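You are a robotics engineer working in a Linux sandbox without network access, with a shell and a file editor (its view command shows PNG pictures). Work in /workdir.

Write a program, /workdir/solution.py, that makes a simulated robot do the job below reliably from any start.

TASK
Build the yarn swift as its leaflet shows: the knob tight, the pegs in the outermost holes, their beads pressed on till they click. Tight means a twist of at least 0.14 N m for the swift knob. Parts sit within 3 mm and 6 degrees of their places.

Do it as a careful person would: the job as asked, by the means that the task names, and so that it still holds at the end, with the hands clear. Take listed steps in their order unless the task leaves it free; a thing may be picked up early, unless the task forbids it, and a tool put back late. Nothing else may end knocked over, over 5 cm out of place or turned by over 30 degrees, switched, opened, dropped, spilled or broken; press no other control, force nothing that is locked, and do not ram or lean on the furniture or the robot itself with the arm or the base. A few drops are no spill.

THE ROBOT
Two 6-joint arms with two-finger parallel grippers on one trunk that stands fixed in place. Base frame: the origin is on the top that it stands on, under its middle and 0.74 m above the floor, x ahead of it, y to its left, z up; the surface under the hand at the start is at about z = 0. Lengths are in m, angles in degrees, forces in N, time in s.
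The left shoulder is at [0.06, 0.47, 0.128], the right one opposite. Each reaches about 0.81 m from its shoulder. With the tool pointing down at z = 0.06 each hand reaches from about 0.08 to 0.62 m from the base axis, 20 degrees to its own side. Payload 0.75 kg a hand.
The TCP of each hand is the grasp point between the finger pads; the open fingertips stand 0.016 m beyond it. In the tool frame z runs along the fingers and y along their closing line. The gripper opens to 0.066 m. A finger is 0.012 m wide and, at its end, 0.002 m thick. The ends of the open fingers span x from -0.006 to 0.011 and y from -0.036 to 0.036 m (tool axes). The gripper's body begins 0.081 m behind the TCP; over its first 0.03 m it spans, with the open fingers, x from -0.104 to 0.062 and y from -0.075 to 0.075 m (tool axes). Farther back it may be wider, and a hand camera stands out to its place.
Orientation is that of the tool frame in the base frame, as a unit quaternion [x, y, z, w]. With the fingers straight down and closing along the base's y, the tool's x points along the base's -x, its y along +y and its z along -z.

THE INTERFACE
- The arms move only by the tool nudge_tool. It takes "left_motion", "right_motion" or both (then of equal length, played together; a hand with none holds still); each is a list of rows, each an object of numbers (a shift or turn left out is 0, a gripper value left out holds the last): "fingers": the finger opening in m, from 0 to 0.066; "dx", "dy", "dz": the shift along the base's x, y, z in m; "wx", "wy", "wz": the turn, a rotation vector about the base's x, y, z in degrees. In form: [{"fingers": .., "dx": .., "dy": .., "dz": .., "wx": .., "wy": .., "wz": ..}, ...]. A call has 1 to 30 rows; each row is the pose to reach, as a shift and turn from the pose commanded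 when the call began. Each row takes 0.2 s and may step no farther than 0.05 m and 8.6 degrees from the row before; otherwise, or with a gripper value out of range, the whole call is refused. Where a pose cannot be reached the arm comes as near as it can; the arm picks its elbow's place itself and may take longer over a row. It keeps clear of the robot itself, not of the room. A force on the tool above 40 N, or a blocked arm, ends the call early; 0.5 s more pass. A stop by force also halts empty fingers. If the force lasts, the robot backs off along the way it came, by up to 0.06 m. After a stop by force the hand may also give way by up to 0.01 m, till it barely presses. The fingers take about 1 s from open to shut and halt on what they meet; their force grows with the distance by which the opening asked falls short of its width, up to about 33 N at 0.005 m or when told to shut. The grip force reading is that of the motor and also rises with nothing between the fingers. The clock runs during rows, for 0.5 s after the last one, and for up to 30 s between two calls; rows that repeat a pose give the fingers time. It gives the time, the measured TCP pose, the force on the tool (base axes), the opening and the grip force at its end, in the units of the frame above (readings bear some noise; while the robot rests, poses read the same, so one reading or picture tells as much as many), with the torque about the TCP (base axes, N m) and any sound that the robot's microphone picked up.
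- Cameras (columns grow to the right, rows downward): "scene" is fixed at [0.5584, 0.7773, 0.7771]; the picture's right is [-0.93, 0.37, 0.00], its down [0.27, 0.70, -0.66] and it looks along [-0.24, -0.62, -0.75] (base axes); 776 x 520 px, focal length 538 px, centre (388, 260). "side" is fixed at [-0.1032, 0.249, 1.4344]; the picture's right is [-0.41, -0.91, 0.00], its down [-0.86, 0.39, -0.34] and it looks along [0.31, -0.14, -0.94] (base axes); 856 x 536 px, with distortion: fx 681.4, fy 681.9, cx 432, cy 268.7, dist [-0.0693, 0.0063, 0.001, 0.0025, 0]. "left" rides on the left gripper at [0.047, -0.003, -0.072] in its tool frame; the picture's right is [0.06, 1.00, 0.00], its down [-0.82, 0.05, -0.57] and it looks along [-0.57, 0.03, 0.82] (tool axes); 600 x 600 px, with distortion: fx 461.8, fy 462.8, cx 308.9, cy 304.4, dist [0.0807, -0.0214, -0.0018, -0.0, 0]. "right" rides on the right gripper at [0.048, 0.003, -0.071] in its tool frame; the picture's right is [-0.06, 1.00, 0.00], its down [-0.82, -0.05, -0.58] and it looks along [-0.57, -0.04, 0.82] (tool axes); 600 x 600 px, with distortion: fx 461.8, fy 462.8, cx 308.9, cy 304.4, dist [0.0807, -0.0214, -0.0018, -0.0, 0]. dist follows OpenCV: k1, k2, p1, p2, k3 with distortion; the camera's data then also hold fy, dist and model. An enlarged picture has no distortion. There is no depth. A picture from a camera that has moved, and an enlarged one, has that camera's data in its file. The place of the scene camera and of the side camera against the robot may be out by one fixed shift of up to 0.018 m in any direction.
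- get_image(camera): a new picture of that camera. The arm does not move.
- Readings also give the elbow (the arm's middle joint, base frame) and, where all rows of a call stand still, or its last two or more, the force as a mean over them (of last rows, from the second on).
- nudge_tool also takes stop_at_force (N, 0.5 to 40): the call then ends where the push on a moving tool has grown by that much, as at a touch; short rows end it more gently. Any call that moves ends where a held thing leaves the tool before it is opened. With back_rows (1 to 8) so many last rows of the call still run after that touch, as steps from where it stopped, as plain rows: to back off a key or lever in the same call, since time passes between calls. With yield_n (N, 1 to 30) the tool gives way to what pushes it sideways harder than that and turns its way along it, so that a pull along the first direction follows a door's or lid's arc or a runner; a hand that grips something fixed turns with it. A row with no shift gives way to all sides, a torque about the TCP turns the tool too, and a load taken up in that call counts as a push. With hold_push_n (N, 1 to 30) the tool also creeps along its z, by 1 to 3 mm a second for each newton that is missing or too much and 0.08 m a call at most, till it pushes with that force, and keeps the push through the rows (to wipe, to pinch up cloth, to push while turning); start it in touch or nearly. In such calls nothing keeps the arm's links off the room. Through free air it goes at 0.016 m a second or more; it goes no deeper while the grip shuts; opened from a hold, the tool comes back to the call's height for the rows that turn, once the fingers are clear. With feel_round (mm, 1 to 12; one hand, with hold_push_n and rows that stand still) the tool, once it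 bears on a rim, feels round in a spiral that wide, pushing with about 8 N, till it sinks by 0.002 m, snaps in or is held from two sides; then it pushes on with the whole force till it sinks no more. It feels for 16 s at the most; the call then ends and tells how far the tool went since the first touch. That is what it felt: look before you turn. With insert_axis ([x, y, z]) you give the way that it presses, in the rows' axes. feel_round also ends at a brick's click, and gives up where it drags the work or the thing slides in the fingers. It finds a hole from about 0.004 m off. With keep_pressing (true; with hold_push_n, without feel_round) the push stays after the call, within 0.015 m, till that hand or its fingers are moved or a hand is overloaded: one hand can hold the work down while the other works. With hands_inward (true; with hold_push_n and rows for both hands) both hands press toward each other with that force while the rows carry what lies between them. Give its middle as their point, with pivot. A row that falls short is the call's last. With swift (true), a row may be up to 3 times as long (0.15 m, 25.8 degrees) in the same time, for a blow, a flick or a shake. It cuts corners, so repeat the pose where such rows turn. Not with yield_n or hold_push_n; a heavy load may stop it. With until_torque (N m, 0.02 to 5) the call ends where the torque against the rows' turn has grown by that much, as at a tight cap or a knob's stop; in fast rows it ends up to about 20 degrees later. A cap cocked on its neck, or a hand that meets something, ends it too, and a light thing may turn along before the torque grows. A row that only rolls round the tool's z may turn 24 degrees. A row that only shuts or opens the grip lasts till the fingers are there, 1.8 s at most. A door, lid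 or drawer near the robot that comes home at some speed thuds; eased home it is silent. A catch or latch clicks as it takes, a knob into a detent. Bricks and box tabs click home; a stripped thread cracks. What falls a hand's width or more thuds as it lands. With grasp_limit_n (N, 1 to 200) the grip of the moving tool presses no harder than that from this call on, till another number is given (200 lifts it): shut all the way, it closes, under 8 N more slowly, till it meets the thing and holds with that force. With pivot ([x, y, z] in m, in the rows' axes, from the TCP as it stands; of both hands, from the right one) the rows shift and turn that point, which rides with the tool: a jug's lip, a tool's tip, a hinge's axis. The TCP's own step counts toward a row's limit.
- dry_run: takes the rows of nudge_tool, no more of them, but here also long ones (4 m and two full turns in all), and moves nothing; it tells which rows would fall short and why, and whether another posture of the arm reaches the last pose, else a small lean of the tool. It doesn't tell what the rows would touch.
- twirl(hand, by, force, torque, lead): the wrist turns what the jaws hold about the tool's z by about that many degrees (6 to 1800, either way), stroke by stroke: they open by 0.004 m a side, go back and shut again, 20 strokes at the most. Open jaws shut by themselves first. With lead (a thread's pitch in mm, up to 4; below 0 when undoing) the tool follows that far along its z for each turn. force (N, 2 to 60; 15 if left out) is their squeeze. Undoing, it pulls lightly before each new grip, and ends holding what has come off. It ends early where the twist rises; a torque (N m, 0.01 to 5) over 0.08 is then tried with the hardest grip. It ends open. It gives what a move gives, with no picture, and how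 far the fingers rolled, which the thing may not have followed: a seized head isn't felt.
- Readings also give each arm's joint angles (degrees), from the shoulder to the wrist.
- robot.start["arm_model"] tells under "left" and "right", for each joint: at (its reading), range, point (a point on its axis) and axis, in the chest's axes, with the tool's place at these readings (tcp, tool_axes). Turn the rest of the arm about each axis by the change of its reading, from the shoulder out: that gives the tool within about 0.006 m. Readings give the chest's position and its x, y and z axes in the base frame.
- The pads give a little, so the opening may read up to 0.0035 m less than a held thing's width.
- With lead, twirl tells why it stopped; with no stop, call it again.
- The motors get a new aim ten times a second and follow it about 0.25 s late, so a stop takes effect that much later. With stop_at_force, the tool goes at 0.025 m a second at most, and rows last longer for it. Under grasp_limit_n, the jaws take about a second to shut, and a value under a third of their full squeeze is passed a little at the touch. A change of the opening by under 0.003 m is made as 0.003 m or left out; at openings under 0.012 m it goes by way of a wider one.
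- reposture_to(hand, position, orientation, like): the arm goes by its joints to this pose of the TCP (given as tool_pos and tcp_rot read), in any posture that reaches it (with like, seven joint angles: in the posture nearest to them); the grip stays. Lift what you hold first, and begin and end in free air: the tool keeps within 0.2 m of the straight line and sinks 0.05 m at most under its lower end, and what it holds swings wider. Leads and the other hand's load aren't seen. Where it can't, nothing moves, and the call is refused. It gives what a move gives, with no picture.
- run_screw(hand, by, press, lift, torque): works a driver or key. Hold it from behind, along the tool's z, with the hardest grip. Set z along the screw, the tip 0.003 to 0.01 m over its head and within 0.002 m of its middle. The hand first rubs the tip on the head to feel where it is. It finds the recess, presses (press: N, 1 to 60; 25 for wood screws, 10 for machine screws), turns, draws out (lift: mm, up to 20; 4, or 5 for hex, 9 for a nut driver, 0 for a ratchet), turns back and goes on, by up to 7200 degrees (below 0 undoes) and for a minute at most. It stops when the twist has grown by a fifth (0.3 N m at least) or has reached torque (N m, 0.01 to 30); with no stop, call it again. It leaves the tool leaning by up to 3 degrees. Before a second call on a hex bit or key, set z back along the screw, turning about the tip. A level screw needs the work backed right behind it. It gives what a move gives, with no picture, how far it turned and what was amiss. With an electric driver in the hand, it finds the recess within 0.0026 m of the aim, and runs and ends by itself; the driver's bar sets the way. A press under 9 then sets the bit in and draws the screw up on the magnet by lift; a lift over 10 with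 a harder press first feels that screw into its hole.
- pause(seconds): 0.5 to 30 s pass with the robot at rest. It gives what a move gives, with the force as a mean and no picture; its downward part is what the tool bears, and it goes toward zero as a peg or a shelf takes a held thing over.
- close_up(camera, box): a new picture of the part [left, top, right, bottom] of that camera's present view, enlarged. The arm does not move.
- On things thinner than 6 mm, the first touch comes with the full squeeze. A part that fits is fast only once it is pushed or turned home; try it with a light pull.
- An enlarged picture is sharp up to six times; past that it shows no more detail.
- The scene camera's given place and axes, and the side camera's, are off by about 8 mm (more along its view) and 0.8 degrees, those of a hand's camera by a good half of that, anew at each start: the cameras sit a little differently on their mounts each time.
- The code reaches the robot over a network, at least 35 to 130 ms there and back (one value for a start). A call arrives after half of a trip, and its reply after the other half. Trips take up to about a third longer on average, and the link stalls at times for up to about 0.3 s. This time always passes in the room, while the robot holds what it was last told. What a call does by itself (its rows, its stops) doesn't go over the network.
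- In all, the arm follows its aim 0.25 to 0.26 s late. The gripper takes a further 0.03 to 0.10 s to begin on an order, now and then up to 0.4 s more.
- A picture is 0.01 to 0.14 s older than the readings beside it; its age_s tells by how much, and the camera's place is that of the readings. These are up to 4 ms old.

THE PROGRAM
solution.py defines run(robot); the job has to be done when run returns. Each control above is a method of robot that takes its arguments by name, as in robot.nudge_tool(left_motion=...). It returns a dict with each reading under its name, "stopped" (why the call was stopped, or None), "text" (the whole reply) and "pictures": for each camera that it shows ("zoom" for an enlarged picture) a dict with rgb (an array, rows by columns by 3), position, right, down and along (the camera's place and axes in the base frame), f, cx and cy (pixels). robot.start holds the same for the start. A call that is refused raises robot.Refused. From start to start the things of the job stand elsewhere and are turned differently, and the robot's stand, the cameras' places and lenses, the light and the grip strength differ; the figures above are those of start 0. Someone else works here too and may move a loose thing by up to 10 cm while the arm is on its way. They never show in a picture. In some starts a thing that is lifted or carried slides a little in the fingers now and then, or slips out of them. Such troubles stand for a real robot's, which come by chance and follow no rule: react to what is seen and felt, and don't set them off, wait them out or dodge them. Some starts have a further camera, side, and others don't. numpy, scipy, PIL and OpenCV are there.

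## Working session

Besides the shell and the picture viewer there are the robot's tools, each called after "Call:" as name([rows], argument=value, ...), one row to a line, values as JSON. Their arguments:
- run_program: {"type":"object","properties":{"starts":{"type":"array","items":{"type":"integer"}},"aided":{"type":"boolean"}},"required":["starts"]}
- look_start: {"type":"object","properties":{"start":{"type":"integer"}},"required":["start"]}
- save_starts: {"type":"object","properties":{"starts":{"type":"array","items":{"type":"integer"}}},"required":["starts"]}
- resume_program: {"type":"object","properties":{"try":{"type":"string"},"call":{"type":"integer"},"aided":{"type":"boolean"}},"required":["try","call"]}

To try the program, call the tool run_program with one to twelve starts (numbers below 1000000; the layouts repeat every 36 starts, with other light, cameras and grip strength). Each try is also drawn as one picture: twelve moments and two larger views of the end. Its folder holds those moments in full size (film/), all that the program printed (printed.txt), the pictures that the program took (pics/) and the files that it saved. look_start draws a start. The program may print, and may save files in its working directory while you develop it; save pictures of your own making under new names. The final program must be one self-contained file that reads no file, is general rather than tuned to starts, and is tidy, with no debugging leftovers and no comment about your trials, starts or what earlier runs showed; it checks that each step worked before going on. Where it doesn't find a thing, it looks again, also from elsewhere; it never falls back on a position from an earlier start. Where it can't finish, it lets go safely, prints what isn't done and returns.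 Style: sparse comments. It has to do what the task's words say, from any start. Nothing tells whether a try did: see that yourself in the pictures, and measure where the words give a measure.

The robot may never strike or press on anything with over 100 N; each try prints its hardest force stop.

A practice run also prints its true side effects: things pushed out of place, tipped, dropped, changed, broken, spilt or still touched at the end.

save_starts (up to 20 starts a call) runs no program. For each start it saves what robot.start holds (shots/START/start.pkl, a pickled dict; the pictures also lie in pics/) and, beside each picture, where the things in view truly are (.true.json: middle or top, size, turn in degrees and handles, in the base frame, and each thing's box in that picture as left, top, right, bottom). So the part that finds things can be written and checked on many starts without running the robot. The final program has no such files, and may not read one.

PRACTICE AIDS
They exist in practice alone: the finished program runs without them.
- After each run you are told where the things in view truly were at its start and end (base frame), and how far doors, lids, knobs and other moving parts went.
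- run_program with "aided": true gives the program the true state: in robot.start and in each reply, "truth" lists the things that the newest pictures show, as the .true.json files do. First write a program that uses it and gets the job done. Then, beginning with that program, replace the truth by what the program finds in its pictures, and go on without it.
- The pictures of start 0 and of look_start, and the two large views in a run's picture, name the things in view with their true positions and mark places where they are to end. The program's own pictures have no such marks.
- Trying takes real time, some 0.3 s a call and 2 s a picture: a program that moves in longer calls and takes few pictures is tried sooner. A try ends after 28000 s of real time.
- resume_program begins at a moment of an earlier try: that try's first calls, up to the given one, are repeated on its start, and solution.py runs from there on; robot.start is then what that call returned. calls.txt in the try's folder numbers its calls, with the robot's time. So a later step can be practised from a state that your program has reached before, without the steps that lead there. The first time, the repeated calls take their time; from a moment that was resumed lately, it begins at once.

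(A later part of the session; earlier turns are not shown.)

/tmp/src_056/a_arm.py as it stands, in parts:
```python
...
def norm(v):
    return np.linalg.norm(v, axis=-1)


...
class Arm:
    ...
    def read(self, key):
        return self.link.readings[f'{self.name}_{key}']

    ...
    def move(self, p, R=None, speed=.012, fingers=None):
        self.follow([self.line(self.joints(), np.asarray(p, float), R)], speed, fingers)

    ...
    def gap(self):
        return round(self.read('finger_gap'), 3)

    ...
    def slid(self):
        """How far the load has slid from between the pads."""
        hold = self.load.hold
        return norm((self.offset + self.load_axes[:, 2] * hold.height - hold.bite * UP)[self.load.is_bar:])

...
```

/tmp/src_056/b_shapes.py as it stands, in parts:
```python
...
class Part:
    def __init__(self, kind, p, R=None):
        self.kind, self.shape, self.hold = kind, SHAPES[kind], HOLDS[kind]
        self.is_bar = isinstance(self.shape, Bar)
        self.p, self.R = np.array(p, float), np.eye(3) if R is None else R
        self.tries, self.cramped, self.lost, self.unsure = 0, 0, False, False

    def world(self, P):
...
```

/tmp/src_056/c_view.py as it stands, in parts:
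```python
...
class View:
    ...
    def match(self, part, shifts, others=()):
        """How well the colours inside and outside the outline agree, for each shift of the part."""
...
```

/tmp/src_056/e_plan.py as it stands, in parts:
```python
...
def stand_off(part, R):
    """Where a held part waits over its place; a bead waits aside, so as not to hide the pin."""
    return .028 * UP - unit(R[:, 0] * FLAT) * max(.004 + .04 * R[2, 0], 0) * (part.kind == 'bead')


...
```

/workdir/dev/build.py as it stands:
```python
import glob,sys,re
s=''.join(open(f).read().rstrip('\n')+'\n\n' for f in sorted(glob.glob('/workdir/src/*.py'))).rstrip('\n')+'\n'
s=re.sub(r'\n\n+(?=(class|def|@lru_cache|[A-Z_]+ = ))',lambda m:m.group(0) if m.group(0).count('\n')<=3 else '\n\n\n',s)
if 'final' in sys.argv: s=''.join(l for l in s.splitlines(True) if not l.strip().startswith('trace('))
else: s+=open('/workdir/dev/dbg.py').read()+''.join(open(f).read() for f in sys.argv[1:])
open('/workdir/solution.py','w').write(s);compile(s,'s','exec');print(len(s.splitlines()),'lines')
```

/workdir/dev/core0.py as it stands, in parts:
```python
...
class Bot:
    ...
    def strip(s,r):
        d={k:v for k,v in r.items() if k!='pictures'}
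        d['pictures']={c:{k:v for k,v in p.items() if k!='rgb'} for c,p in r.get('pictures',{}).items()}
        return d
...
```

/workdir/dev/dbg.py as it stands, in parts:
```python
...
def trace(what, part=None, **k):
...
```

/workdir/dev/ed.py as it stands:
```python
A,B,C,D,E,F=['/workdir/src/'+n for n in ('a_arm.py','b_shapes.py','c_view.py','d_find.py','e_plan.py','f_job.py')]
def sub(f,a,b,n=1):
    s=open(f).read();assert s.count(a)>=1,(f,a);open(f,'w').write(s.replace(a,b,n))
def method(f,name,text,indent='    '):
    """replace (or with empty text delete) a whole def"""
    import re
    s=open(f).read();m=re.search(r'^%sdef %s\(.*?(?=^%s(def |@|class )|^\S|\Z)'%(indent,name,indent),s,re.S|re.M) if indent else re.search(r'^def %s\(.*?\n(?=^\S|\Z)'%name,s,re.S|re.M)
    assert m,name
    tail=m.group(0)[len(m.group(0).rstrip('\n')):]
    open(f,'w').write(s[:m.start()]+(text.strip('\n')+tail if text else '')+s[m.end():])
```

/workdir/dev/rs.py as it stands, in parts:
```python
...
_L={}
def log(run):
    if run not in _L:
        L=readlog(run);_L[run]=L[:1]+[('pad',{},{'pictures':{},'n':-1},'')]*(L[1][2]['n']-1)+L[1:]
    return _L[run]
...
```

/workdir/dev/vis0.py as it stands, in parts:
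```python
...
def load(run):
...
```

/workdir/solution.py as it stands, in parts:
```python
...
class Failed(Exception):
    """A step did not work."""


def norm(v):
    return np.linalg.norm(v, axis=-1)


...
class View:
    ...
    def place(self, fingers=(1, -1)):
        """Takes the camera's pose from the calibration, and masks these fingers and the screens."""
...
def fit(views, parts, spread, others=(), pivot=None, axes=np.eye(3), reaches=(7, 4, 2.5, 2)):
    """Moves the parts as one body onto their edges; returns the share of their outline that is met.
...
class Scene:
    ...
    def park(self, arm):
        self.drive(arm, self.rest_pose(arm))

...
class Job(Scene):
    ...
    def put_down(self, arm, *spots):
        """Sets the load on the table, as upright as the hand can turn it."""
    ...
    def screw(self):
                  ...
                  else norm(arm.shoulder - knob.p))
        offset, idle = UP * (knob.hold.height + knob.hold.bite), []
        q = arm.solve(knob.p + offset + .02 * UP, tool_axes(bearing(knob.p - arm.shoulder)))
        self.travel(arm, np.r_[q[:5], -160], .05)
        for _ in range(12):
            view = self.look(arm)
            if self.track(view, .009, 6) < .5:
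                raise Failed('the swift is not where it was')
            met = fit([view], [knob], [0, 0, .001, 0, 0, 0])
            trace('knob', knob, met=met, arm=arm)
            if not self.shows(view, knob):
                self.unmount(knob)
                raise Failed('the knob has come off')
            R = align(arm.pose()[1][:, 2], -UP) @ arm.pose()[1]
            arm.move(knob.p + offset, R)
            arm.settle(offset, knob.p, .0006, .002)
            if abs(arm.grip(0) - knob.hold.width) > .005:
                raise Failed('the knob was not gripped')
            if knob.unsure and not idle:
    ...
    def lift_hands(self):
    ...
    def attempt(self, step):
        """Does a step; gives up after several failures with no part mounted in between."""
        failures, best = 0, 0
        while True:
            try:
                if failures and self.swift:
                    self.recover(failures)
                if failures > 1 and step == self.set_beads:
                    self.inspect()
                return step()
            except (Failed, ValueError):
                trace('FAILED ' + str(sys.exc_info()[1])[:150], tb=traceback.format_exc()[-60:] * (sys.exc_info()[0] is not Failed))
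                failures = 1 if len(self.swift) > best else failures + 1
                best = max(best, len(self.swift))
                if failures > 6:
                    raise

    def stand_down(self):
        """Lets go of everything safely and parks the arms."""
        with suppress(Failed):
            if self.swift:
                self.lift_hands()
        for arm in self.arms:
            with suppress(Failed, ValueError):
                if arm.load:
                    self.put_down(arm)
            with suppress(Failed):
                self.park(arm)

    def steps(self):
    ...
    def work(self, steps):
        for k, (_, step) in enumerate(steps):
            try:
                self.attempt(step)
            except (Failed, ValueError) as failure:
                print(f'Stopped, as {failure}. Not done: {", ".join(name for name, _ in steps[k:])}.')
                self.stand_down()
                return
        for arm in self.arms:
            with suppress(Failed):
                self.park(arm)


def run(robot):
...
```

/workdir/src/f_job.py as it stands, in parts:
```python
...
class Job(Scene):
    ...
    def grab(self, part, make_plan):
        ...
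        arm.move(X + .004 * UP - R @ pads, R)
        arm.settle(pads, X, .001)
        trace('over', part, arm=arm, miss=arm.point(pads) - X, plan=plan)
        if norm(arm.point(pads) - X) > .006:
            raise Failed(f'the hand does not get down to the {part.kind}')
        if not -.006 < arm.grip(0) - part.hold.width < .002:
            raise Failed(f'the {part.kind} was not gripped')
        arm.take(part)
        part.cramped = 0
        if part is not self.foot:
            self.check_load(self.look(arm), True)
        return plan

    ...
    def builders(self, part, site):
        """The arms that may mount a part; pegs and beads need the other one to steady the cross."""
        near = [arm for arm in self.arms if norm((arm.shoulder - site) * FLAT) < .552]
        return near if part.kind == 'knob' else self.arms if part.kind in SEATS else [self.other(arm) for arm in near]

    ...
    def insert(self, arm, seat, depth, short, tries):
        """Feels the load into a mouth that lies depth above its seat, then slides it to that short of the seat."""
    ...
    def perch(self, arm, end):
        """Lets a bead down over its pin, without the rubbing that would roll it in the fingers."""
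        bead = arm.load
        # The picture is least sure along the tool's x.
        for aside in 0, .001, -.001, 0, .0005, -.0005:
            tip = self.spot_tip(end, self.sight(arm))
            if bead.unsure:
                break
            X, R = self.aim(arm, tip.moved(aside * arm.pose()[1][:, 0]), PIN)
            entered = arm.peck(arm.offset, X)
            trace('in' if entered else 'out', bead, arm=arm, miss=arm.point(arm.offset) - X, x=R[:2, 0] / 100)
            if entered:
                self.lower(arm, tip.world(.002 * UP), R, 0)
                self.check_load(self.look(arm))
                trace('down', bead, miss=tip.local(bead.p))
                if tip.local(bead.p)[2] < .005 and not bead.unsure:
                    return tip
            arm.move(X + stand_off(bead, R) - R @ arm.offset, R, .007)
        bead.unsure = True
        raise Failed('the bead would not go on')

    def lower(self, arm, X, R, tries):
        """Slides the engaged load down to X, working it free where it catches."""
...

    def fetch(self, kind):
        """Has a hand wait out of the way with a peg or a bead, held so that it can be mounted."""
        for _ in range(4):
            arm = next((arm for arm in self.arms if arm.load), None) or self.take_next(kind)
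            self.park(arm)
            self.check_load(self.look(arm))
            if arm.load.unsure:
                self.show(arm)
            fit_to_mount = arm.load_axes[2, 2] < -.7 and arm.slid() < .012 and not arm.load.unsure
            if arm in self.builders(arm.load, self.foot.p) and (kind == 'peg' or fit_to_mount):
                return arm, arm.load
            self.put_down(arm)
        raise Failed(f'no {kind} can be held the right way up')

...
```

```bash
cd /workdir; cat > /tmp/e3.py <<'EOF'
import sys
sys.path.insert(0,'dev')
from ed import *
sub(F,'''            fit_to_mount = arm.load_axes[2, 2] < -.7 and arm.slid() < .012 and not arm.load.unsure
            if arm in self.builders(arm.load, self.foot.p) and (kind == 'peg' or fit_to_mount):
''','''            if arm in self.builders(arm.load, self.foot.p) and (kind == 'peg' or self.well_held(arm)):
''')
sub(F,'''    def fetch(self, kind):
''','''    def well_held(self, arm):
        """Whether the bead's bore points along the fingers, and their tips would pass the peg's shoulder."""
        tips = (np.array([[.002, side * arm.gap() / 2, .016] for side in (1, -1)]) - arm.offset) @ arm.load_axes
        clear = ((tips[:, 2] > -.002) | (norm(tips[:, :2]) > .0095)).all()
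        return clear and arm.load_axes[2, 2] < -.7 and arm.slid() < .012 and not arm.load.unsure and arm.load.balks < 2

    def fetch(self, kind):
''')
sub(F,'''            arm.move(X + stand_off(bead, R) - R @ arm.offset, R, .007)
        bead.unsure = True
''','''            arm.move(X + stand_off(bead, R) - R @ arm.offset, R, .007)
        else:
            bead.balks += 1
        bead.unsure = True
''')
sub(F,'''        part.cramped = 0
        if part is not self.foot:''','''        part.cramped = part.balks = 0
        if part is not self.foot:''')
sub(B,'''        self.tries, self.cramped, self.lost, self.unsure = 0, 0, False, False
''','''        self.tries, self.balks, self.cramped, self.lost, self.unsure = 0, 0, 0, False, False
''')
EOF
python3 /tmp/e3.py; python3 dev/build.py; grep -n "FAILED\|unsure=" runs/057_start116/trace.txt | cut -c1-200; cat > dev/t32.py <<'EOF'
from rs import *
import re,rs
for run in sorted(glob.glob('/workdir/runs/05[1-7]_*')):
    T=open(run+'/trace.txt').read().split('\n');row=[]
    for i,l in enumerate(T):
        m=re.match(r'(\d+) \d+s (in|out) bead',l)
        if not m: continue
        n=int(m[1]);L=log(run)
        e=[x for x in L[n:n+8] if x[2]['pictures']]
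        if not e: continue
        st=e[0][2]['state']
        for name,a in st['arms'].items():
            if a[2] is None or st['parts'][a[2]][0]!='bead': continue
            off_,ax=a[3],a[4]
            tips=(np.array([[.002, s*.0125, .016] for s in (1,-1)])-off_)@ax
            clear=((tips[:,2]>-.002)|(norm(tips[:,:2])>.0095)).all()
            row.append((m[2],bool(clear)))
    import collections
    print(run[-12:],dict(collections.Counter(row)),flush=True);rs._L.clear()
EOF
cd dev; python3 t32.py
```

```text
2531 lines
243:551 823s FAILED the bead would not go on tb=
249:569 849s load bead [268.7,11.5,295.7] err[2.8,3.3,0.6] tilt70/75.9 r g21.2 F[-3.2,-6.4,-1.0] off[0.8,3.4,9.6] unsure=False lean=16.25
295:636 934s FAILED the bead would not go on tb=
309:662 974s load bead [267.5,11.9,294.2] err[2.5,3.7,0.4] tilt71/74.5 r g21.2 F[-3.3,-5.3,-1.8] off[1.4,3.4,9.5] unsure=False lean=14.90
354:732 1061s FAILED the bead would not go on tb=
368:758 1101s load bead [268.7,11.3,295.5] err[2.7,3.1,0.5] tilt71/75.1 r g21.2 F[-3.5,-6.1,-0.2] off[0.8,3.3,9.4] unsure=False lean=14.97
414:825 1186s FAILED the bead would not go on tb=
428:851 1226s load bead [269.8,12.8,292.8] err[2.7,3.7,0.2] tilt71/73.6 r g21.2 F[-2.6,-4.9,0.3] off[1.5,3.4,9.3] unsure=False lean=14.41
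435:869 1256s FAILED the bead would not go on tb=
449:895 1296s load bead [268.2,12.4,296.5] err[2.1,2.7,-0.0] tilt71/77.8 r g20.5 F[-3.3,-5.4,-1.6] off[0.2,1.7,6.4] unsure=False lean=9.26
051_start109 {('in', True): 4}
051_start119 {('in', True): 4, ('out', True): 1}
/051_start38 {('out', True): 1, ('in', True): 4}
/051_start48 {('in', True): 4}
/051_start68 {('in', True): 4}
/051_start84 {('in', True): 4, ('out', True): 1}
/051_start86 {('in', True): 4, ('out', True): 1}
/051_start87 {('in', True): 4, ('out', True): 1}
/052_start69 {('in', True): 3, ('out', True): 1, ('in', False): 1}
/052_start74 {('in', True): 4, ('out', True): 1}
/052_start88 {('in', True): 4}
/052_start89 {('in', True): 4}
/052_start90 {('in', True): 4}
/052_start91 {('in', True): 4, ('out', True): 19}
/053_start91 {('in', True): 4}
/053_start92 {('in', True): 4}
/053_start93 {('in', True): 4}
/053_start94 {('out', True): 6, ('in', True): 4}
054_start100 {('in', True): 4, ('out', True): 1}
054_start101 {('out', True): 3, ('in', True): 4}
054_start102 {('in', True): 4}
054_start103 {('in', True): 4}
054_start104 {('in', True): 4}
/054_start95 {('in', True): 4, ('out', True): 2}
/054_start96 {}
/054_start97 {('in', True): 4}
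/054_start98 {('out', True): 1, ('in', True): 4}
/054_start99 {('in', True): 4, ('out', True): 1}
055_start102 {}
/055_start95 {}
/055_start96 {}
/055_start97 {}
056_start101 {}
/056_start96 {}
/056_start98 {}
/056_start99 {}
057_start105 {('in', True): 4, ('out', True): 1}
057_start106 {('in', True): 4, ('out', True): 1}
057_start107 {('in', True): 4}
057_start108 {('in', True): 4}
057_start110 {('in', True): 4}
057_start111 {('in', True): 4}
057_start112 {('in', True): 4}
057_start113 {('in', True): 4, ('out', True): 2}
057_start114 {('in', True): 4}
057_start115 {('in', True): 4, ('out', True): 1}
057_start116 {('in', True): 4, ('out', False): 15, ('out', True): 1}
057_start117 {('in', True): 4}
```

Call:
run_program(starts=[115,116], aided=true)

```text
start 115: the program ran to its end; ended at 965 s after 687 calls; force stops 0; side effects: none; picture: runs/058_start115/film.png
truly, at the start (base frame, m): swift foot middle [0.325, -0.061, 0.059], turned -99.0 degrees; turned column middle [0.028, -0.139, 0.025], turned -72.0 degrees; bearing ring middle [0.187, -0.101, 0.005], turned 23.0 degrees; brass collar middle [0.173, -0.307, 0.005], turned -67.0 degrees; teal swift arm middle [0.335, 0.186, 0.008], turned -4.0 degrees; orange swift arm middle [0.402, 0.255, 0.008], turned -5.0 degrees; swift peg middle [0.429, -0.191, 0.054], turned -104.0 degrees; swift peg middle [0.417, -0.24, 0.054], turned -104.0 degrees; swift peg middle [0.405, -0.288, 0.054], turned -104.0 degrees; swift peg middle [0.393, -0.337, 0.054], turned -104.0 degrees; swift knob middle [0.323, -0.204, 0.01], turned 0.0 degrees; peg bead middle [0.289, 0.112, 0.012], turned -45.0 degrees; peg bead middle [0.37, 0.123, 0.012], turned -163.0 degrees; peg bead middle [0.224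, -0.422, 0.012], turned 111.0 degrees; peg bead middle [0.275, -0.436, 0.012], turned -75.0 degrees; white two-by-two brick middle [0.416, 0.455, 0.012], turned 87.0 degrees
truly, at the end (base frame, m): swift foot middle [0.29, -0.011, 0.059], turned -94.0 degrees; turned column middle [0.29, -0.011, 0.047], turned -84.0 degrees; bearing ring middle [0.29, -0.01, 0.077], turned -61.0 degrees; brass collar middle [0.29, -0.01, 0.102], turned -43.0 degrees; teal swift arm middle [0.29, -0.01, 0.089], turned -1.0 degrees; orange swift arm middle [0.291, -0.011, 0.089], turned -91.0 degrees; swift peg middle [0.441, -0.013, 0.131], turned -76.0 degrees; swift peg middle [0.293, 0.14, 0.131], turned 50.0 degrees; swift peg middle [0.14, -0.008, 0.131], turned 149.0 degrees; swift peg middle [0.288, -0.161, 0.13], turned -76.0 degrees; swift knob middle [0.29, -0.011, 0.117], turned 160.0 degrees; peg bead middle [0.293, 0.14, 0.179], turned -71.0 degrees; peg bead middle [0.441, -0.013, 0.179], turned 115.0 degrees; peg bead middle [0.14, -0.008, 0.179], turned 70.0 degrees; peg bead middle [0.288, -0.161, 0.179], turned -36.0 degrees; yellow round brick middle [0.216, 0.503, 0.012], turned -86.0 degrees
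MOVED {'peg holder': (5, 396)}
cpu 82 s, 687 calls, 15 mounted []

start 116: the program ran to its end; ended at 1036 s after 694 calls; force stops 0; side effects: none; picture: runs/058_start116/film.png
truly, at the start (base frame, m): swift foot middle [0.327, -0.065, 0.059], turned -89.0 degrees; turned column middle [0.449, 0.004, 0.025], turned 143.0 degrees; bearing ring middle [0.231, -0.374, 0.005], turned -33.0 degrees; brass collar middle [0.282, -0.275, 0.005], turned -171.0 degrees; teal swift arm middle [0.245, 0.124, 0.008], turned -173.0 degrees; orange swift arm middle [0.238, 0.332, 0.008], turned -166.0 degrees; swift peg middle [0.386, -0.182, 0.054], turned -74.0 degrees; swift peg middle [0.4, -0.23, 0.054], turned -74.0 degrees; swift peg middle [0.413, -0.278, 0.054], turned -74.0 degrees; swift peg middle [0.427, -0.326, 0.054], turned -74.0 degrees; swift knob middle [0.31, -0.377, 0.01], turned -12.0 degrees; peg bead middle [0.373, 0.038, 0.012], turned 123.0 degrees; peg bead middle [0.084, -0.136, 0.012], turned -149.0 degrees; peg bead middle [0.189, 0.055, 0.012], turned -92.0 degrees; peg bead middle [0.206, -0.22, 0.012], turned 45.0 degrees; white two-by-two brick middle [0.416, 0.455, 0.012], turned 87.0 degrees
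truly, at the end (base frame, m): swift foot middle [0.282, -0.008, 0.059], turned -83.0 degrees; turned column middle [0.282, -0.009, 0.047], turned 77.0 degrees; bearing ring middle [0.282, -0.009, 0.077], turned -34.0 degrees; brass collar middle [0.282, -0.009, 0.102], turned -74.0 degrees; teal swift arm middle [0.283, -0.009, 0.089], turned -90.0 degrees; orange swift arm middle [0.283, -0.009, 0.089], turned 180.0 degrees; swift peg middle [0.433, -0.01, 0.131], turned -45.0 degrees; swift peg middle [0.284, 0.141, 0.131], turned 59.0 degrees; swift peg middle [0.133, -0.008, 0.131], turned 48.0 degrees; swift peg middle [0.282, -0.159, 0.131], turned -138.0 degrees; swift knob middle [0.282, -0.008, 0.117], turned -152.0 degrees; peg bead middle [0.284, 0.141, 0.179], turned 98.0 degrees; peg bead middle [0.433, -0.01, 0.179], turned -36.0 degrees; peg bead middle [0.133, -0.008, 0.179], turned 18.0 degrees; peg bead middle [0.282, -0.159, 0.179], turned 100.0 degrees; yellow round brick middle [0.216, 0.503, 0.012], turned -86.0 degrees
MOVED {'peg holder': (3, 394)}
cpu 88 s, 694 calls, 15 mounted []
```

```bash
cd /workdir; grep -c FAILED runs/058_*/trace.txt; grep FAILED runs/058_*/trace.txt | cut -c1-160; cat dev/build.py; python3 dev/build.py final; cat > dev/lint.py <<'EOF'
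import ast,re,sys
s=open('/workdir/solution.py').read();t=ast.parse(s)
names=[n.id for n in ast.walk(t) if isinstance(n,ast.Name) and isinstance(n.ctx,ast.Load)]+[n.attr for n in ast.walk(t) if isinstance(n,ast.Attribute) and isinstance(n.ctx,ast.Load)]
used=set(names)
for n in ast.walk(t):
    if isinstance(n,(ast.Import,ast.ImportFrom)):
        for a in n.names:
            if (a.asname or a.name) not in used: print('unused import',a.name)
    if isinstance(n,(ast.FunctionDef,ast.ClassDef)) and n.name not in used and not n.name.startswith('__') and n.name!='run': print('unused def',n.name)
    if isinstance(n,ast.FunctionDef):
        st={x.id for x in ast.walk(n) if isinstance(x,ast.Name) and isinstance(x.ctx,ast.Store)}|{a.arg for a in n.args.args}
        ld={x.id for x in ast.walk(n) if isinstance(x,ast.Name) and isinstance(x.ctx,ast.Load)}
        for v in st-ld-{'_','self'}: print('unused var',n.name,v,n.lineno)
    if isinstance(n,ast.Attribute) and isinstance(n.ctx,ast.Store) and n.attr not in used: print('unused attr',n.attr)
for n in t.body+[m for c in t.body if isinstance(c,ast.ClassDef) for m in c.body]:
    if isinstance(n,ast.Assign):
        for x in ast.walk(n):
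            if isinstance(x,ast.Name) and isinstance(x.ctx,ast.Store) and x.id not in used: print('unused const',x.id)
import builtins
defined={x.id for x in ast.walk(t) if isinstance(x,ast.Name) and isinstance(x.ctx,ast.Store)}|{a.arg for n in ast.walk(t) if isinstance(n,ast.arguments) for a in n.args+n.kwonlyargs+[n.vararg,n.kwarg] if a}|{n.name for n in ast.walk(t) if isinstance(n,(ast.FunctionDef,ast.ClassDef,ast.ExceptHandler))}|{(a.asname or a.name) for n in ast.walk(t) if isinstance(n,(ast.Import,ast.ImportFrom)) for a in n.names}|set(dir(builtins))
print('undefined',{n.id for n in ast.walk(t) if isinstance(n,ast.Name)}-defined)
print('longest',max(map(len,s.split('\n'))),'lines',s.count('\n'))
for w in 'trace','truth','debug','open(','pickle','start ','trial':
    if w in s: print(w,[l.strip()[:100] for l in s.split('\n') if w in l])
EOF
python3 dev/lint.py
```

```text
runs/058_start115/trace.txt:0
runs/058_start116/trace.txt:0
import glob,sys,re
s=''.join(open(f).read().rstrip('\n')+'\n\n' for f in sorted(glob.glob('/workdir/src/*.py'))).rstrip('\n')+'\n'
s=re.sub(r'\n\n+(?=(class|def|@lru_cache|[A-Z_]+ = ))',lambda m:m.group(0) if m.group(0).count('\n')<=3 else '\n\n\n',s)
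if 'final' in sys.argv: s=''.join(l for l in s.splitlines(True) if not l.strip().startswith('trace('))
else: s+=open('/workdir/dev/dbg.py').read()+''.join(open(f).read() for f in sys.argv[1:])
open('/workdir/solution.py','w').write(s);compile(s,'s','exec');print(len(s.splitlines()),'lines')
2420 lines
unused var screw met 2037
undefined set()
longest 136 lines 2420
start  ['start = link.readings', 'start = self.cross_yaw() + 90 * end', 'arm.follow([[arm.joints(), *[arm.solve(*self.straddle(a)) for a in start + np.linspace(0, angle, 20)']
```

```bash
cd /workdir; cat src/c_view.py src/e_plan.py
```

```text
def finger_corners(gap, side):
    """Corners of a hull around one finger, in tool axes."""
    rings = ((.0165, -.0035, .008, 0, .002), (-.035, -.024, .025, .004, .026), (-.05, -.028, .028, .005, .027))
    rings = [*np.linspace(*rings[:2], 5), rings[2]]
    return np.array([(x, side * (gap / 2 + y), z) for z, x0, x1, y0, y1 in rings for x in (x0, x1) for y in (y0, y1)])


class View:
    """A hand camera's picture, placed by the arm's present calibration."""

    def __init__(self, arm, picture, screens=()):
        self.arm, self.gap, self.screens = arm, arm.read('finger_gap'), screens
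        R = camera_axes(picture) @ arm.mount[1].T
        self.q = arm.unchain(picture['position'] - R @ arm.mount[0], R)
        self.f = np.array([picture['f'], picture.get('fy', picture['f'])], float)
        self.centre = np.array([picture['cx'], picture['cy']]) - .5
        self.distortion = np.array(picture.get('dist', np.zeros(5)), float)
        self.rgb = np.asarray(picture['rgb'])[..., :3]
        self.size = np.array(self.rgb.shape[1::-1])
        self.place()
        self.table = self.table_colour() if arm.table_colour is None else arm.table_colour
        self.cache = {}

    def place(self, fingers=(1, -1)):
        """Takes the camera's pose from the calibration, and masks these fingers and the screens."""
        self.p, self.R = self.arm.camera(self.q)
        p, R = self.arm.pose(self.q)
        mask = np.zeros(self.rgb.shape[:2], np.uint8)
        for corners in [finger_corners(self.gap, side) @ R.T + p for side in fingers] + [
                box for box in self.screens if ((box - self.p) @ self.R[:, 2]).min() > .02]:
            cv2.fillConvexPoly(mask, cv2.convexHull(np.clip(self.project(corners), -5000, 5000).astype(np.int32)), 1)
        margin = self.f[0] * (.016 if self.arm.errors.any() else .08)
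        self.free = cv2.distanceTransform(1 - mask, cv2.DIST_L2, 3) > margin
        self.free[:3] = self.free[-3:] = self.free[:, :3] = self.free[:, -3:] = False

    def between_fingers(self):
        """This view for what the hand holds: nothing hides it, but it is in the fingers' shade."""
        view, classes = copy(self), self.classes.copy()
        classes[..., CLASSES.index('wood')] = classes[..., CLASSES.index('shaded wood')]
        view.cache, view.screens = {**self.cache, 'classes': classes}, ()
        view.place(())
        return view

    def table_colour(self):
        X = np.mgrid[0:.5:.01, -.5:.5:.01, 0:1].reshape(3, -1).T
        u = self.project(X)
        rgb = self.at(self.rgb, u)[self.at(self.free, u)].astype(float) + 1
        if len(rgb) < 20:
            rgb = self.rgb[self.free][::50].astype(float) + 1
        blueness = rgb[:, 2] / rgb[:, 0]
        usual = np.median(blueness[blueness >= np.median(blueness) * .9])
        return np.median(rgb[abs(np.log(blueness / usual)) <= .08], axis=0)

    def project(self, X):
        C = (X - self.p) @ self.R
        depth = np.maximum(C[..., 2], 1e-3)
        x, y = C[..., 0] / depth, C[..., 1] / depth
        k1, k2, p1, p2, k3 = self.distortion
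        r = np.minimum(x * x + y * y, 1.2)
        g = 1 + r * (k1 + r * (k2 + r * k3))
        near = r < 1.2
        return np.stack([x * g + near * (2 * p1 * x * y + p2 * (r + 2 * x * x)),
                         y * g + near * (2 * p2 * x * y + p1 * (r + 2 * y * y))], -1) * self.f + self.centre

    def at(self, image, u):
        i = np.clip(np.rint(u), 0, self.size - 1).astype(int)
        return image[i[..., 1], i[..., 0]]

    def sees(self, X):
        return self.at(self.free, self.project(X))

    def tones(self):
        logs = np.log((cv2.GaussianBlur(self.rgb.astype(np.float32), (0, 0), 1) + 8) / np.float32(self.table + 8))
        return logs @ np.float32([[1 / 3, 1, -.5], [1 / 3, 0, 1], [1 / 3, -1, -.5]])

    @property
    def classes(self):
        """For each pixel, how likely each of CLASSES is, from 0 to 255."""
        if 'classes' not in self.cache:
            tones = self.tones()
            fits = np.dstack([(1 + (((tones - c[:3]) / c[3:]) ** 2).sum(2) / 5) ** -4 / c[3:].prod()
                              for c in np.float32(list(COLOURS.values()))])
            shares = 255 * fits / (fits.sum(2, keepdims=True) + .3)
            shaded = shares[..., CLASSES.index('wood')] + shares[..., CLASSES.index('brown')]
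            self.cache['classes'] = np.dstack([shares, shaded]).astype(np.uint8)
        return self.cache['classes']

    def share(self, colour, u):
        return self.at(self.classes[..., CLASSES.index(colour)], u) / 255

    @property
    def contrast(self):
        if 'contrast' not in self.cache:
            rgb = cv2.GaussianBlur(self.rgb.astype(np.float32), (0, 0), .8) / np.float32(self.table)
            self.cache['contrast'] = rgb @ np.float32([[1 / 3, 1.5, -1.5], [1 / 3, 0, 3], [1 / 3, -1.5, -1.5]])
        return self.cache['contrast']

    def nearest_edges(self, u, normals, reach):
        """Offsets along the normals to the most likely edge, and its strength."""
        t = np.arange(-reach - 1.5, reach + 1.6, .5)
        profile = 0
        for aside in -1.5, 0, 1.5:
            w = np.float32(u[:, None] + t[:, None] * normals[:, None] + aside * normals[:, None, ::-1] * [1, -1])
            profile = profile + cv2.remap(self.contrast, w[..., 0], w[..., 1], cv2.INTER_LINEAR, borderMode=cv2.BORDER_REPLICATE) / 3
        slope = norm(profile[:, 2:] - profile[:, :-2])
        a, b, c, t = slope[:, :-2], slope[:, 1:-1], slope[:, 2:], t[2:-2]
        merit = np.where((b >= a) & (b >= c), np.sqrt(b) * np.exp(-.75 * (t / reach) ** 2), 0)
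        best = np.arange(len(u)), merit.argmax(1)
        a, b, c = a[best], b[best], c[best]
        return t[best[1]] + np.clip(.25 * (a - c) / np.minimum(a - 2 * b + c, -1e-6), -.5, .5), b * (merit[best] > 0)

    def hidden(self, X, parts):
        out = np.zeros(len(X), bool)
        rays = unit(X - self.p)
        for part in parts:
            eye, directions = part.local(self.p), rays @ part.R
            middle = UP * part.shape.height / 2 - eye
            close = ~out & (norm(np.cross(directions, middle)) < np.hypot(part.shape.radius, part.shape.height / 2))
            if close.any():
                out[close] = part.shape.entry(eye, directions[close]) < norm(X - self.p)[close] - .0005
        return out

    def outline(self, part, others=(), pixels=6):
        """World points of the part's visible edges, with their tangents."""
        eye = part.local(self.p)
        P, T = part.shape.edges(eye, norm(eye) / self.f[0] * pixels)
        X, T = part.world(P), T @ part.R.T
        keep = self.sees(X)
        keep[keep] = ~self.hidden(X[keep], {part, *others})
        return X[keep], T[keep]

    def measure(self, part, others, reach):
        """Edge points, how their offsets change as they move, the offsets in pixels and their weights."""
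        X, T = self.outline(part, others)
        if not len(X):
            return X, X, np.zeros(0), np.zeros(0)
        u = self.project(X)
        normals = unit(self.project(X + 1e-4 * T) - u)[:, ::-1] * [1, -1]
        offsets, strength = self.nearest_edges(u, normals, reach)
        slopes = np.stack([((self.project(X + d) - u) * normals).sum(1) for d in np.eye(3) * 1e-5], 1) / 1e-5
        return X, slopes, offsets, np.clip((strength - .008) / .04, 0, 1)

    def match(self, part, shifts, others=()):
        """How well the colours inside and outside the outline agree, for each shift of the part."""
        eye = part.local(self.p)
        P, T = part.shape.edges(eye, max(part.shape.radius / 14, .003))
        aside = unit(np.cross(T, P - eye)) * max(.0022, 2.2 * norm(eye) / self.f[0])
        P = np.vstack([P + aside, P - aside])
        rays = unit(P - eye)
        depth = part.shape.entry(eye, rays)
        on = np.isfinite(depth)
        P[on] = eye + rays[on] * depth[on, None]
        rim = np.tile(on[:len(T)] != on[len(T):], 2)
        rim &= (part.kind != 'foot') | (P[:, 2] < .015)
        P, on = P[rim], on[rim]
        X = part.world(P)
        u = self.project(X + shifts[:, None])
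        seen = self.at(self.free, u) & ~self.hidden(X, set(others) - {part})
        i = np.clip(np.rint(u), 0, self.size - 1).astype(int)
        agree = self.classes[i[..., 1], i[..., 0], part.shape.paint(P)] / 255 * seen
        inner, outer = (agree[:, m].sum(1) / np.maximum(seen[:, m].sum(1), .45 * m.sum() + 1) for m in (on, ~on))
        return inner - outer


def robust(offsets, weights, scale):
    return weights / (1 + (offsets / scale) ** 2) ** 1.5


def fit(views, parts, spread, others=(), pivot=None, axes=np.eye(3), reaches=(7, 4, 2.5, 2)):
    """Moves the parts as one body onto their edges; returns the share of their outline that is met.

    spread is how far they may be from where they are now: shifts, then turns about the pivot, in the given axes.
    """
    pivot = parts[0].p.copy() if pivot is None else pivot
    basis = np.kron(np.eye(2), axes) * spread
    total, met = np.zeros(6), 0
    for reach in reaches:
        X, slopes, offsets, weights = map(np.concatenate, zip(*[
            view.measure(part, [*parts, *others], reach) for view in views for part in parts]))
        if len(X) < 10:
            return 0
        J = np.c_[slopes, np.radians(np.cross(X - pivot, slopes))] @ basis
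        step = np.zeros(6)
        for scale in reach, reach / 2, reach / 3, reach / 4, reach / 4:
            w = robust(offsets - J @ step, weights, scale) / max(.8, reach / 3) ** 2
            step = np.linalg.solve(J.T @ (J * w[:, None]) + np.eye(6), J.T @ (w * offsets) - total)
        for part in parts:
            part.shift(pivot, basis @ step)
        pivot, total = pivot + (basis @ step)[:3], total + step
        met = np.mean((abs(offsets - J @ step) < 1) * (weights > .2))
    return met


def grid(reach, step, axes=np.eye(3)[:2]):
    t = np.arange(-int(reach / step), int(reach / step) + 1) * step
    return np.stack(np.meshgrid(*[t] * len(axes)), -1).reshape(-1, len(axes)) @ axes


def spot_foot(view):
    """The foot as this one view places it, whatever the calibration, or None."""
    green = view.classes[..., CLASSES.index('green')] > 100
    green = cv2.morphologyEx(np.uint8(green & view.free), cv2.MORPH_OPEN, np.ones((5, 5)))
    _, _, stats, centres = cv2.connectedComponentsWithStats(green)
    best, best_match = None, .45
    for area, centre in zip(stats[1:, 4], centres[1:]):
        ray = unit(view.R @ np.r_[(centre - view.centre) / view.f, 1])
        distance = (.012 - view.p[2]) / min(ray[2], -.1)
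        if distance > .8 or not .3 < area / (np.pi * (.065 * view.f[0] / distance) ** 2 * max(-ray[2], .1)) < 2.5:
            continue
        foot = Part('foot', view.p + ray * distance - .012 * UP)
        shifts = (grid(.04, .004)[:, None] + grid(.16 * distance, .02 * distance, ray[None])).reshape(-1, 3)
        scores = view.match(foot, shifts)
        if scores.max() > best_match:
            foot.p += shifts[scores.argmax()]
            best, best_match = foot, scores.max()
    if best and fit([view], [best], [.02, .02, .02, 5, 5, 0], reaches=(9, 7, 5, 3, 2)) > .45:
        return best
    return None


def calibrate_roughly(arms, sightings):
    """Finds the arms' errors from views of the foot; returns the foot."""
    middle = np.median([foot.p[:2] for _, foot in sightings], axis=0)
    seen = [(view, (foot.p - view.p) @ view.R, foot.R[:, 2] @ view.R) for view, foot in sightings
            if norm(foot.p[:2] - middle) < .12]

    def misfit(x, scale):
        errors = dict(zip(arms, x[2:].reshape(len(arms), -1) * Arm.ERRORS))
        out = [x[2:]]
        for view, offset, normal in seen:
            p, R = view.arm.camera(view.q, errors[view.arm])
            miss, ray = p + R @ offset - [*x[:2], 0], R @ unit(offset)
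            r = np.r_[(miss - .8 * ray * (ray @ miss)) / (.003 * norm(offset)), (R @ normal)[:2] / .015]
            out.append(r * scale / (norm(r) + 1e-9) * np.sqrt(np.log1p(r @ r / scale ** 2)))
        return np.concatenate(out)

    x = np.r_[middle, np.zeros(18 * len(arms))]
    for scale in 20, 4:
        x = least_squares(misfit, x, x_scale='jac', max_nfev=30, args=(scale,)).x
    for arm, errors in zip(arms, x[2:].reshape(len(arms), -1)):
        arm.errors = errors * Arm.ERRORS
    return Part('foot', [*x[:2], 0])


def calibrate(arms, views, parts, reaches):
    """Adjusts the arms' errors and the parts' places on the table to all edges in all views."""
    first = 18 * len(arms)
    size = first + 3 * len(parts)
    for reach in reaches:
        blocks = []
        for view in views:
            view.place()
            moved = [view.arm.camera(view.q, view.arm.errors + d) for d in np.diag(Arm.ERRORS) / 100]
            twists = 100 * np.array([np.r_[p - view.p, np.radians(turn_of(R @ view.R.T))] for p, R in moved])
            for k, part in enumerate(parts):
                X, slopes, offsets, weights = view.measure(part, parts, reach)
                J = np.zeros((len(X), size))
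                a = 18 * arms.index(view.arm)
                J[:, a:a + 18] = -np.c_[slopes, np.cross(X - view.p, slopes)] @ twists.T
                J[:, first + 3 * k:][:, :2] = slopes[:, :2] * .01
                if part.is_bar:
                    J[:, first + 3 * k + 2] = np.radians(np.cross(X - part.p, slopes)[:, 2])
                blocks.append((J, offsets, weights * min(1, (60 / (len(X) + 1)) ** .5)))
        J, offsets, weights = map(np.concatenate, zip(*blocks))
        total = np.r_[np.concatenate([arm.errors / Arm.ERRORS for arm in arms]), np.zeros(size - first)]
        step = np.zeros(size)
        for scale in reach, reach / 2, reach / 3, reach / 4:
            w = robust(offsets - J @ step, weights, scale)
            step = np.linalg.solve(J.T @ (J * w[:, None]) + np.eye(size), J.T @ (w * offsets) - total)
        for arm, d in zip(arms, step[:first].reshape(-1, 18)):
            arm.errors = arm.errors + d * Arm.ERRORS
        for part, d in zip(parts, step[first:].reshape(-1, 3)):
            part.shift(part.p, np.r_[d[:2] * .01, 0, 0, 0, d[2]])
    for view in views:
        view.place()
    return np.median(abs(offsets - J @ step))


Placing = namedtuple('Placing', 'cost p R')
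Plan = namedtuple('Plan', 'cost arm p R offset direct')
NOWHERE = Placing(np.inf, None, None)
ANY_TURN, RISES, PITCHES = range(0, 360, 15), (0, .02, .045), (0, -10, -20, -30, -40, 15, 30)
SIGHT = rot_y(-20) @ UP


def opening_for(part):
    return min(part.hold.width + (.022, .012, .012, .009)[part.cramped], OPEN)


def tips_below(point, R):
    """How far the fingertips reach below a point of the hand."""
    return max(R[2] @ (point - (x, 0, .016)) for x in (-.004, .008))


def hover(R):
    """How far above a part the hand can be and still have it in the picture."""
    return .028 if R[2, 0] < -.6 else .045


def stand_off(part, R):
    """Where a held part waits over its place; a bead waits aside, so as not to hide the pin."""
    return .028 * UP - unit(R[:, 0] * FLAT) * max(.004 + .04 * R[2, 0], 0) * (part.kind == 'bead')


def best_of(plans):
    return min((plan for plan in plans if plan.cost < np.inf), key=lambda plan: plan.cost, default=None)


class Scene:
    """What stands where, and how the arms get at it."""
    POLE = np.vstack([ball_ring(.03 * UP, .032, .02), ball_line(.06 * UP, .1 * UP, .037, 3),
                      ball_line(.12 * UP, [-.06, 0, .5], .03, 14)])

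    def __init__(self, arms):
        self.arms, self.loose, self.swift = arms, [], []
        self.table, self.fixed, self.helper = None, self.POLE, None

    def other(self, arm):
        return self.arms[1 - self.arms.index(arm)]

    def obstacles(self, arm=None, without=()):
        """Balls around all things, and around the other arm if one is named."""
        held = [a.load for a in self.arms]
        balls = [part.balls() for part in self.loose + self.swift if part not in without and part not in held and not part.lost]
        return np.vstack([self.fixed, *balls, *([self.other(arm).balls()] if arm else [])])

    def upward(self, arm, q, height):
        p, R = arm.pose(q)
        if height < p[2] + .002:
            return [q]
        inward = unit((arm.shoulder - p) * FLAT)
        tops = p * FLAT + height * UP + np.arange(0, .15, .006)[:, None] * inward
        return arm.line(q, next((top for top in tops if arm.solve(top, R)[2] > arm.LOW[2] + 3), tops[0]))

    def route(self, arm, start, goal, gap):
        """The lowest clear way up, across and down, or None."""
        balls, loaded = self.obstacles(arm), arm.load is not None

        def room(q):
            return min(arm.clearance(q, g, balls, loaded) for g in {gap, arm.gap()})

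        for margin, graze in [(.04, .002)] * (loaded and arm.load.is_bar) + [(.022, .002), (.012, .002), (.004, .008)]:
            for height in np.arange(min(arm.pose(start)[0][2], arm.pose(goal)[0][2]), .37, .015):
                up, down = self.upward(arm, start, height), self.upward(arm, goal, height)
                across = np.linspace(up[-1], down[-1], int(abs(up[-1] - down[-1]).max() / 2.5) + 2)
                if (all(arm.slack(q) > -2 and arm.lowest(q) > .03 and room(q) > margin for q in across) and
                        all(min(map(room, leg)) > min(room(leg[0]) - graze, .003) for leg in (up, down))):
                    return [leg for leg in (up, list(across), down[::-1]) if len(leg) > 1]
        return None

    def rest_pose(self, arm):
        return arm.solve(arm.shoulder * FLAT + .2 * heading(10 * arm.side) + .3 * UP, tool_axes(10 * arm.side))

    def rests(self, arm):
        return norm(arm.pose()[0] - arm.pose(self.rest_pose(arm))[0]) < .04

    def travel(self, arm, goal, fingers=None):
        other = self.other(arm)
        if other is not self.helper and other.load is None and not self.rests(other):
            self.park(other)
        self.drive(arm, goal, fingers)

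    def park(self, arm):
        self.drive(arm, self.rest_pose(arm))

    def drive(self, arm, goal, fingers=None):
        """Goes to these joints; where there is no direct way, with the arm drawn in."""
        if arm.name in arm.link.adrift:
            arm.sync()
        gap, start, rest = arm.gap() if fingers is None else fingers, arm.joints(), self.rest_pose(arm)
        here, there = (np.r_[q[0], rest[1:5], q[5]] for q in (start, goal))
        for vias in [], [there], [here], [here, there], *([rest + np.eye(6)[5] * roll] for roll in (0, 90, -90)):
            stops = [start, *vias, goal]
            ways = [self.route(arm, a, b, gap) for a, b in zip(stops, stops[1:])]
            if all(ways):
                return arm.follow(sum(ways, []), fingers=fingers)
        raise Failed(f'no clear way for the {arm.name} arm')

    def placing(self, arm, X, offset, R, gap, balls, turns=ANY_TURN, rises=RISES, roll=0, loaded=False):
        """The best of these turns about the vertical for a hand whose point at offset is to be at X."""
        best = NOWHERE
        for angle in turns:
            S = rot_z(angle) @ R
            way = [arm.solve(X - S @ offset + rise * UP, S) for rise in rises]
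            slack = min(map(arm.slack, way))
            if slack <= 0:
                continue
            # The last degrees of the elbow add hardly any reach.
            slack = min(slack, (min(q[2] for q in way) - arm.LOW[2]) ** 2 / 60)
            cost = 4 / (slack + 2) + ((way[0][5] - roll) / 130) ** 2 + abs(way[0][3]) / 40
            if cost < best.cost:
                room = min(arm.clearance(q, gap, balls, loaded) for q in way)
                cost += (.01 / room) ** 2 if room > .001 else np.inf
                best = min(best, Placing(cost, X - S @ offset, S), key=lambda placing: placing.cost)
        return best

    def grasp(self, arm, part, pitch, turns, balls, aside=0):
        """The best of these turns for taking a part with the hand so pitched."""
        R, touch = tool_axes(0, pitch), np.array([.002 * (part.kind != 'knob'), 0, part.hold.bite])
        X = part.world(np.array([aside, 0, part.hold.height]))
        if part.is_bar:
            turns, own = bearing(part.R[:, 0]) + np.array([0, 180]), part.balls()
            balls = np.vstack([balls, own[norm(own[:, :3] - X) > .05]])
        X[2] = max(X[2], tips_below(touch, R) + .0015)
        cost, p, R = self.placing(arm, X, touch, R, opening_for(part), balls - [0, 0, 0, .005 * (part.cramped > 2)], turns)
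        cost += abs(pitch) / 12 + max(pitch, 0) / 4 * (part.kind == 'peg')
        return Plan(cost, arm, p, R, None if R is None else (part.p - p) @ R, True)

    def plan(self, part, balls, target=None, arms=None, rises=RISES, pitches=PITCHES):
        """The best arm and grip to take a standing part from among the balls and bring it to a target, or None."""
        plans, there = [], self.obstacles(without=[part, *self.swift])
        for arm in arms or self.arms:
            for pitch in pitches:
                if any(plan.cost < abs(pitch) / 12 for plan in plans):
                    continue
                plan = self.grasp(arm, part, pitch, ANY_TURN, balls)
                if plan.cost < np.inf and target is not None:
                    placing = self.placing(arm, target, plan.offset, tool_axes(0, pitch), opening_for(part), there, rises=rises)
                    plan = plan._replace(cost=plan.cost + placing.cost)
                plans.append(plan)
        return best_of(plans)

    def plan_turn(self, part, arms):
        """Any grip on a part, best one from which the hand can turn it as far upright as may be; or None."""
        balls, tilt, plans = self.obstacles(without=[part]), tilt_of(part.R), []
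        if part.is_bar:
            # The middle is left for the other hand.
            plans = [self.grasp(arm, part, pitch, None, balls, aside)
                     for arm, pitch, aside in product(arms, PITCHES, (.045, -.045, .07, -.07))]
        for arm, pitch, side in product(arms * (not part.is_bar), range(-50, 41, 10), (1, -1)):
            swing = (50 - pitch) * (side < 0) if part.kind == 'peg' else 45 + side * (pitch + 5)
            swing = swing if part.kind == 'bead' else 90 * (swing >= 90)
            aslant = abs(tilt - 90) < (55 if part.cramped > 1 else 70)
            plan = self.grasp(arm, part, pitch, [bearing(side * part.R[:, 2])] if aslant else ANY_TURN, balls)
            plans.append(plan._replace(cost=plan.cost + max(tilt - swing, 0) / 6))
        return best_of(plan._replace(direct=False) for plan in plans)

    def resting(self, arm, spot, tilt):
        """Where the hand rests its load on a spot; one that stays tilted points sideways, to be taken again."""
        axis = tool_axes(0) @ arm.load_axes[:, 2]
        part = copy(arm.load).lay(spot, bearing(axis), tilt)
        R = align(axis, part.R[:, 2]) @ tool_axes(0)
        X = spot + UP * max(part.middle()[2], tips_below(arm.middle(), R) + .001)
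        sideways = bearing(spot - arm.shoulder) - bearing(axis) + np.r_[60:121:15, 240:301:15]
        turns = sideways if tilt and not part.is_bar else ANY_TURN
        return self.placing(arm, X, arm.middle(), R, opening_for(part), self.obstacles(arm), turns, loaded=part.is_bar)

    def viewpoint(self, arm, X, aside=0, pitch=0, distance=.26):
        """Joints from which the camera sees X, about as far away and aside from the arm's plane as asked."""
        balls = self.obstacles()
        choices = [(abs(a - aside) / 30 + abs(b - pitch) / 15 + abs(d - distance) / .06, a, b, d)
                   for a in range(-150, 151, 15) for b in range(-40, 21, 10) for d in np.arange(.14, .43, .04)]
        for _, a, b, d in sorted(choices):
            R = tool_axes(bearing(X - arm.shoulder) + a * arm.side, b)
            p = X - R @ (arm.mount[0] + d * SIGHT)
            q = arm.solve(p, R)
            if arm.slack(q) > 3 and (p[2] > .06 and arm.clearance(q, OPEN, balls) > .025 if self.table else
                                     p[2] > .19 and .08 < p[0] < .46):
                return q
        raise Failed('no place to look from')
```

```bash
cd /workdir; cat > /tmp/e4.py <<'EOF'
import sys
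sys.path.insert(0,'dev')
from ed import *
sub(F,'''            met = fit([view], [knob], [0, 0, .001, 0, 0, 0])
            trace('knob', knob, met=met, arm=arm)
''','''            fit([view], [knob], [0, 0, .001, 0, 0, 0])
            trace('knob', knob, arm=arm)
''')
sub(A,'''    """A step did not work."""
''','''    """A step did not work."""


# Besides a failed check, a search or a choice may come up empty.
SETBACKS = Failed, ValueError, LookupError
''')
sub(F,"            except (Failed, ValueError):\n","            except SETBACKS:\n")
sub(F,"            except (Failed, ValueError) as failure:\n","            except SETBACKS as failure:\n")
sub(F,'''        with suppress(Failed):
            if self.swift:
                self.lift_hands()
        for arm in self.arms:
            with suppress(Failed, ValueError):
                if arm.load:
                    self.put_down(arm)
            with suppress(Failed):
                self.park(arm)
''','''        with suppress(*SETBACKS):
            if self.swift:
                self.lift_hands()
        for arm in self.arms:
            with suppress(*SETBACKS):
                if arm.load:
                    self.put_down(arm)
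            with suppress(*SETBACKS):
                self.park(arm)
''')
sub(F,'''                self.stand_down()
                return
        for arm in self.arms:
            with suppress(Failed):
                self.park(arm)
''','''                self.stand_down()
                return
        for arm in self.arms:
            with suppress(Failed):
                self.park(arm)
        print('The swift is built.')
''')
sub(C,'''    for view in views:
        view.place()
    return np.median(abs(offsets - J @ step))
''','''    for view in views:
        view.place()
''')
EOF
grep -n "calibrate(" src/*.py dev/dbg.py; python3 /tmp/e4.py; python3 dev/build.py final; python3 dev/lint.py; rm -rf /tmp/src_058; cp -r src /tmp/src_058; sed -n 1,32p solution.py; tail -32 solution.py
```

```text
src/c_view.py:246:def calibrate(arms, views, parts, reaches):
src/f_job.py:67:        calibrate(self.arms, views, [self.foot], (5, 3, 2))
src/f_job.py:70:        calibrate(self.arms, views, self.swift + self.loose, (4, 3, 2, 2))
2424 lines
undefined set()
longest 136 lines 2424
start  ['start = link.readings', 'start = self.cross_yaw() + 90 * end', 'arm.follow([[arm.joints(), *[arm.solve(*self.straddle(a)) for a in start + np.linspace(0, angle, 20)']
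"""Builds the yarn swift with two soft arms, guided by their hand cameras. Metres and degrees."""
from collections import namedtuple
from contextlib import suppress
from copy import copy
from functools import lru_cache, partial
from itertools import chain, combinations, product, takewhile

import cv2
import numpy as np
from scipy import ndimage
from scipy.optimize import least_squares
from scipy.spatial.distance import cdist
from scipy.spatial.transform import Rotation

UP = np.array([0., 0., 1.])
FLAT = np.array([1., 1., 0.])
OPEN = .066


class Failed(Exception):
    """A step did not work."""


# Besides a failed check, a search or a choice may come up empty.
SETBACKS = Failed, ValueError, LookupError


def norm(v):
    return np.linalg.norm(v, axis=-1)


def unit(v):
        with suppress(*SETBACKS):
            if self.swift:
                self.lift_hands()
        for arm in self.arms:
            with suppress(*SETBACKS):
                if arm.load:
                    self.put_down(arm)
            with suppress(*SETBACKS):
                self.park(arm)

    def steps(self):
        return [('find the parts', self.survey), *[(f'mount the {kind}', partial(self.stack, kind)) for kind in SEATS],
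                ('tighten the knob', self.screw), ('set the pegs', self.set_pegs), ('press on the beads', self.set_beads),
                ('check the pegs', self.inspect)]

    def work(self, steps):
        for k, (_, step) in enumerate(steps):
            try:
                self.attempt(step)
            except SETBACKS as failure:
                print(f'Stopped, as {failure}. Not done: {", ".join(name for name, _ in steps[k:])}.')
                self.stand_down()
                return
        for arm in self.arms:
            with suppress(Failed):
                self.park(arm)
        print('The swift is built.')


def run(robot):
    job = Job(robot)
    job.work(job.steps())
```

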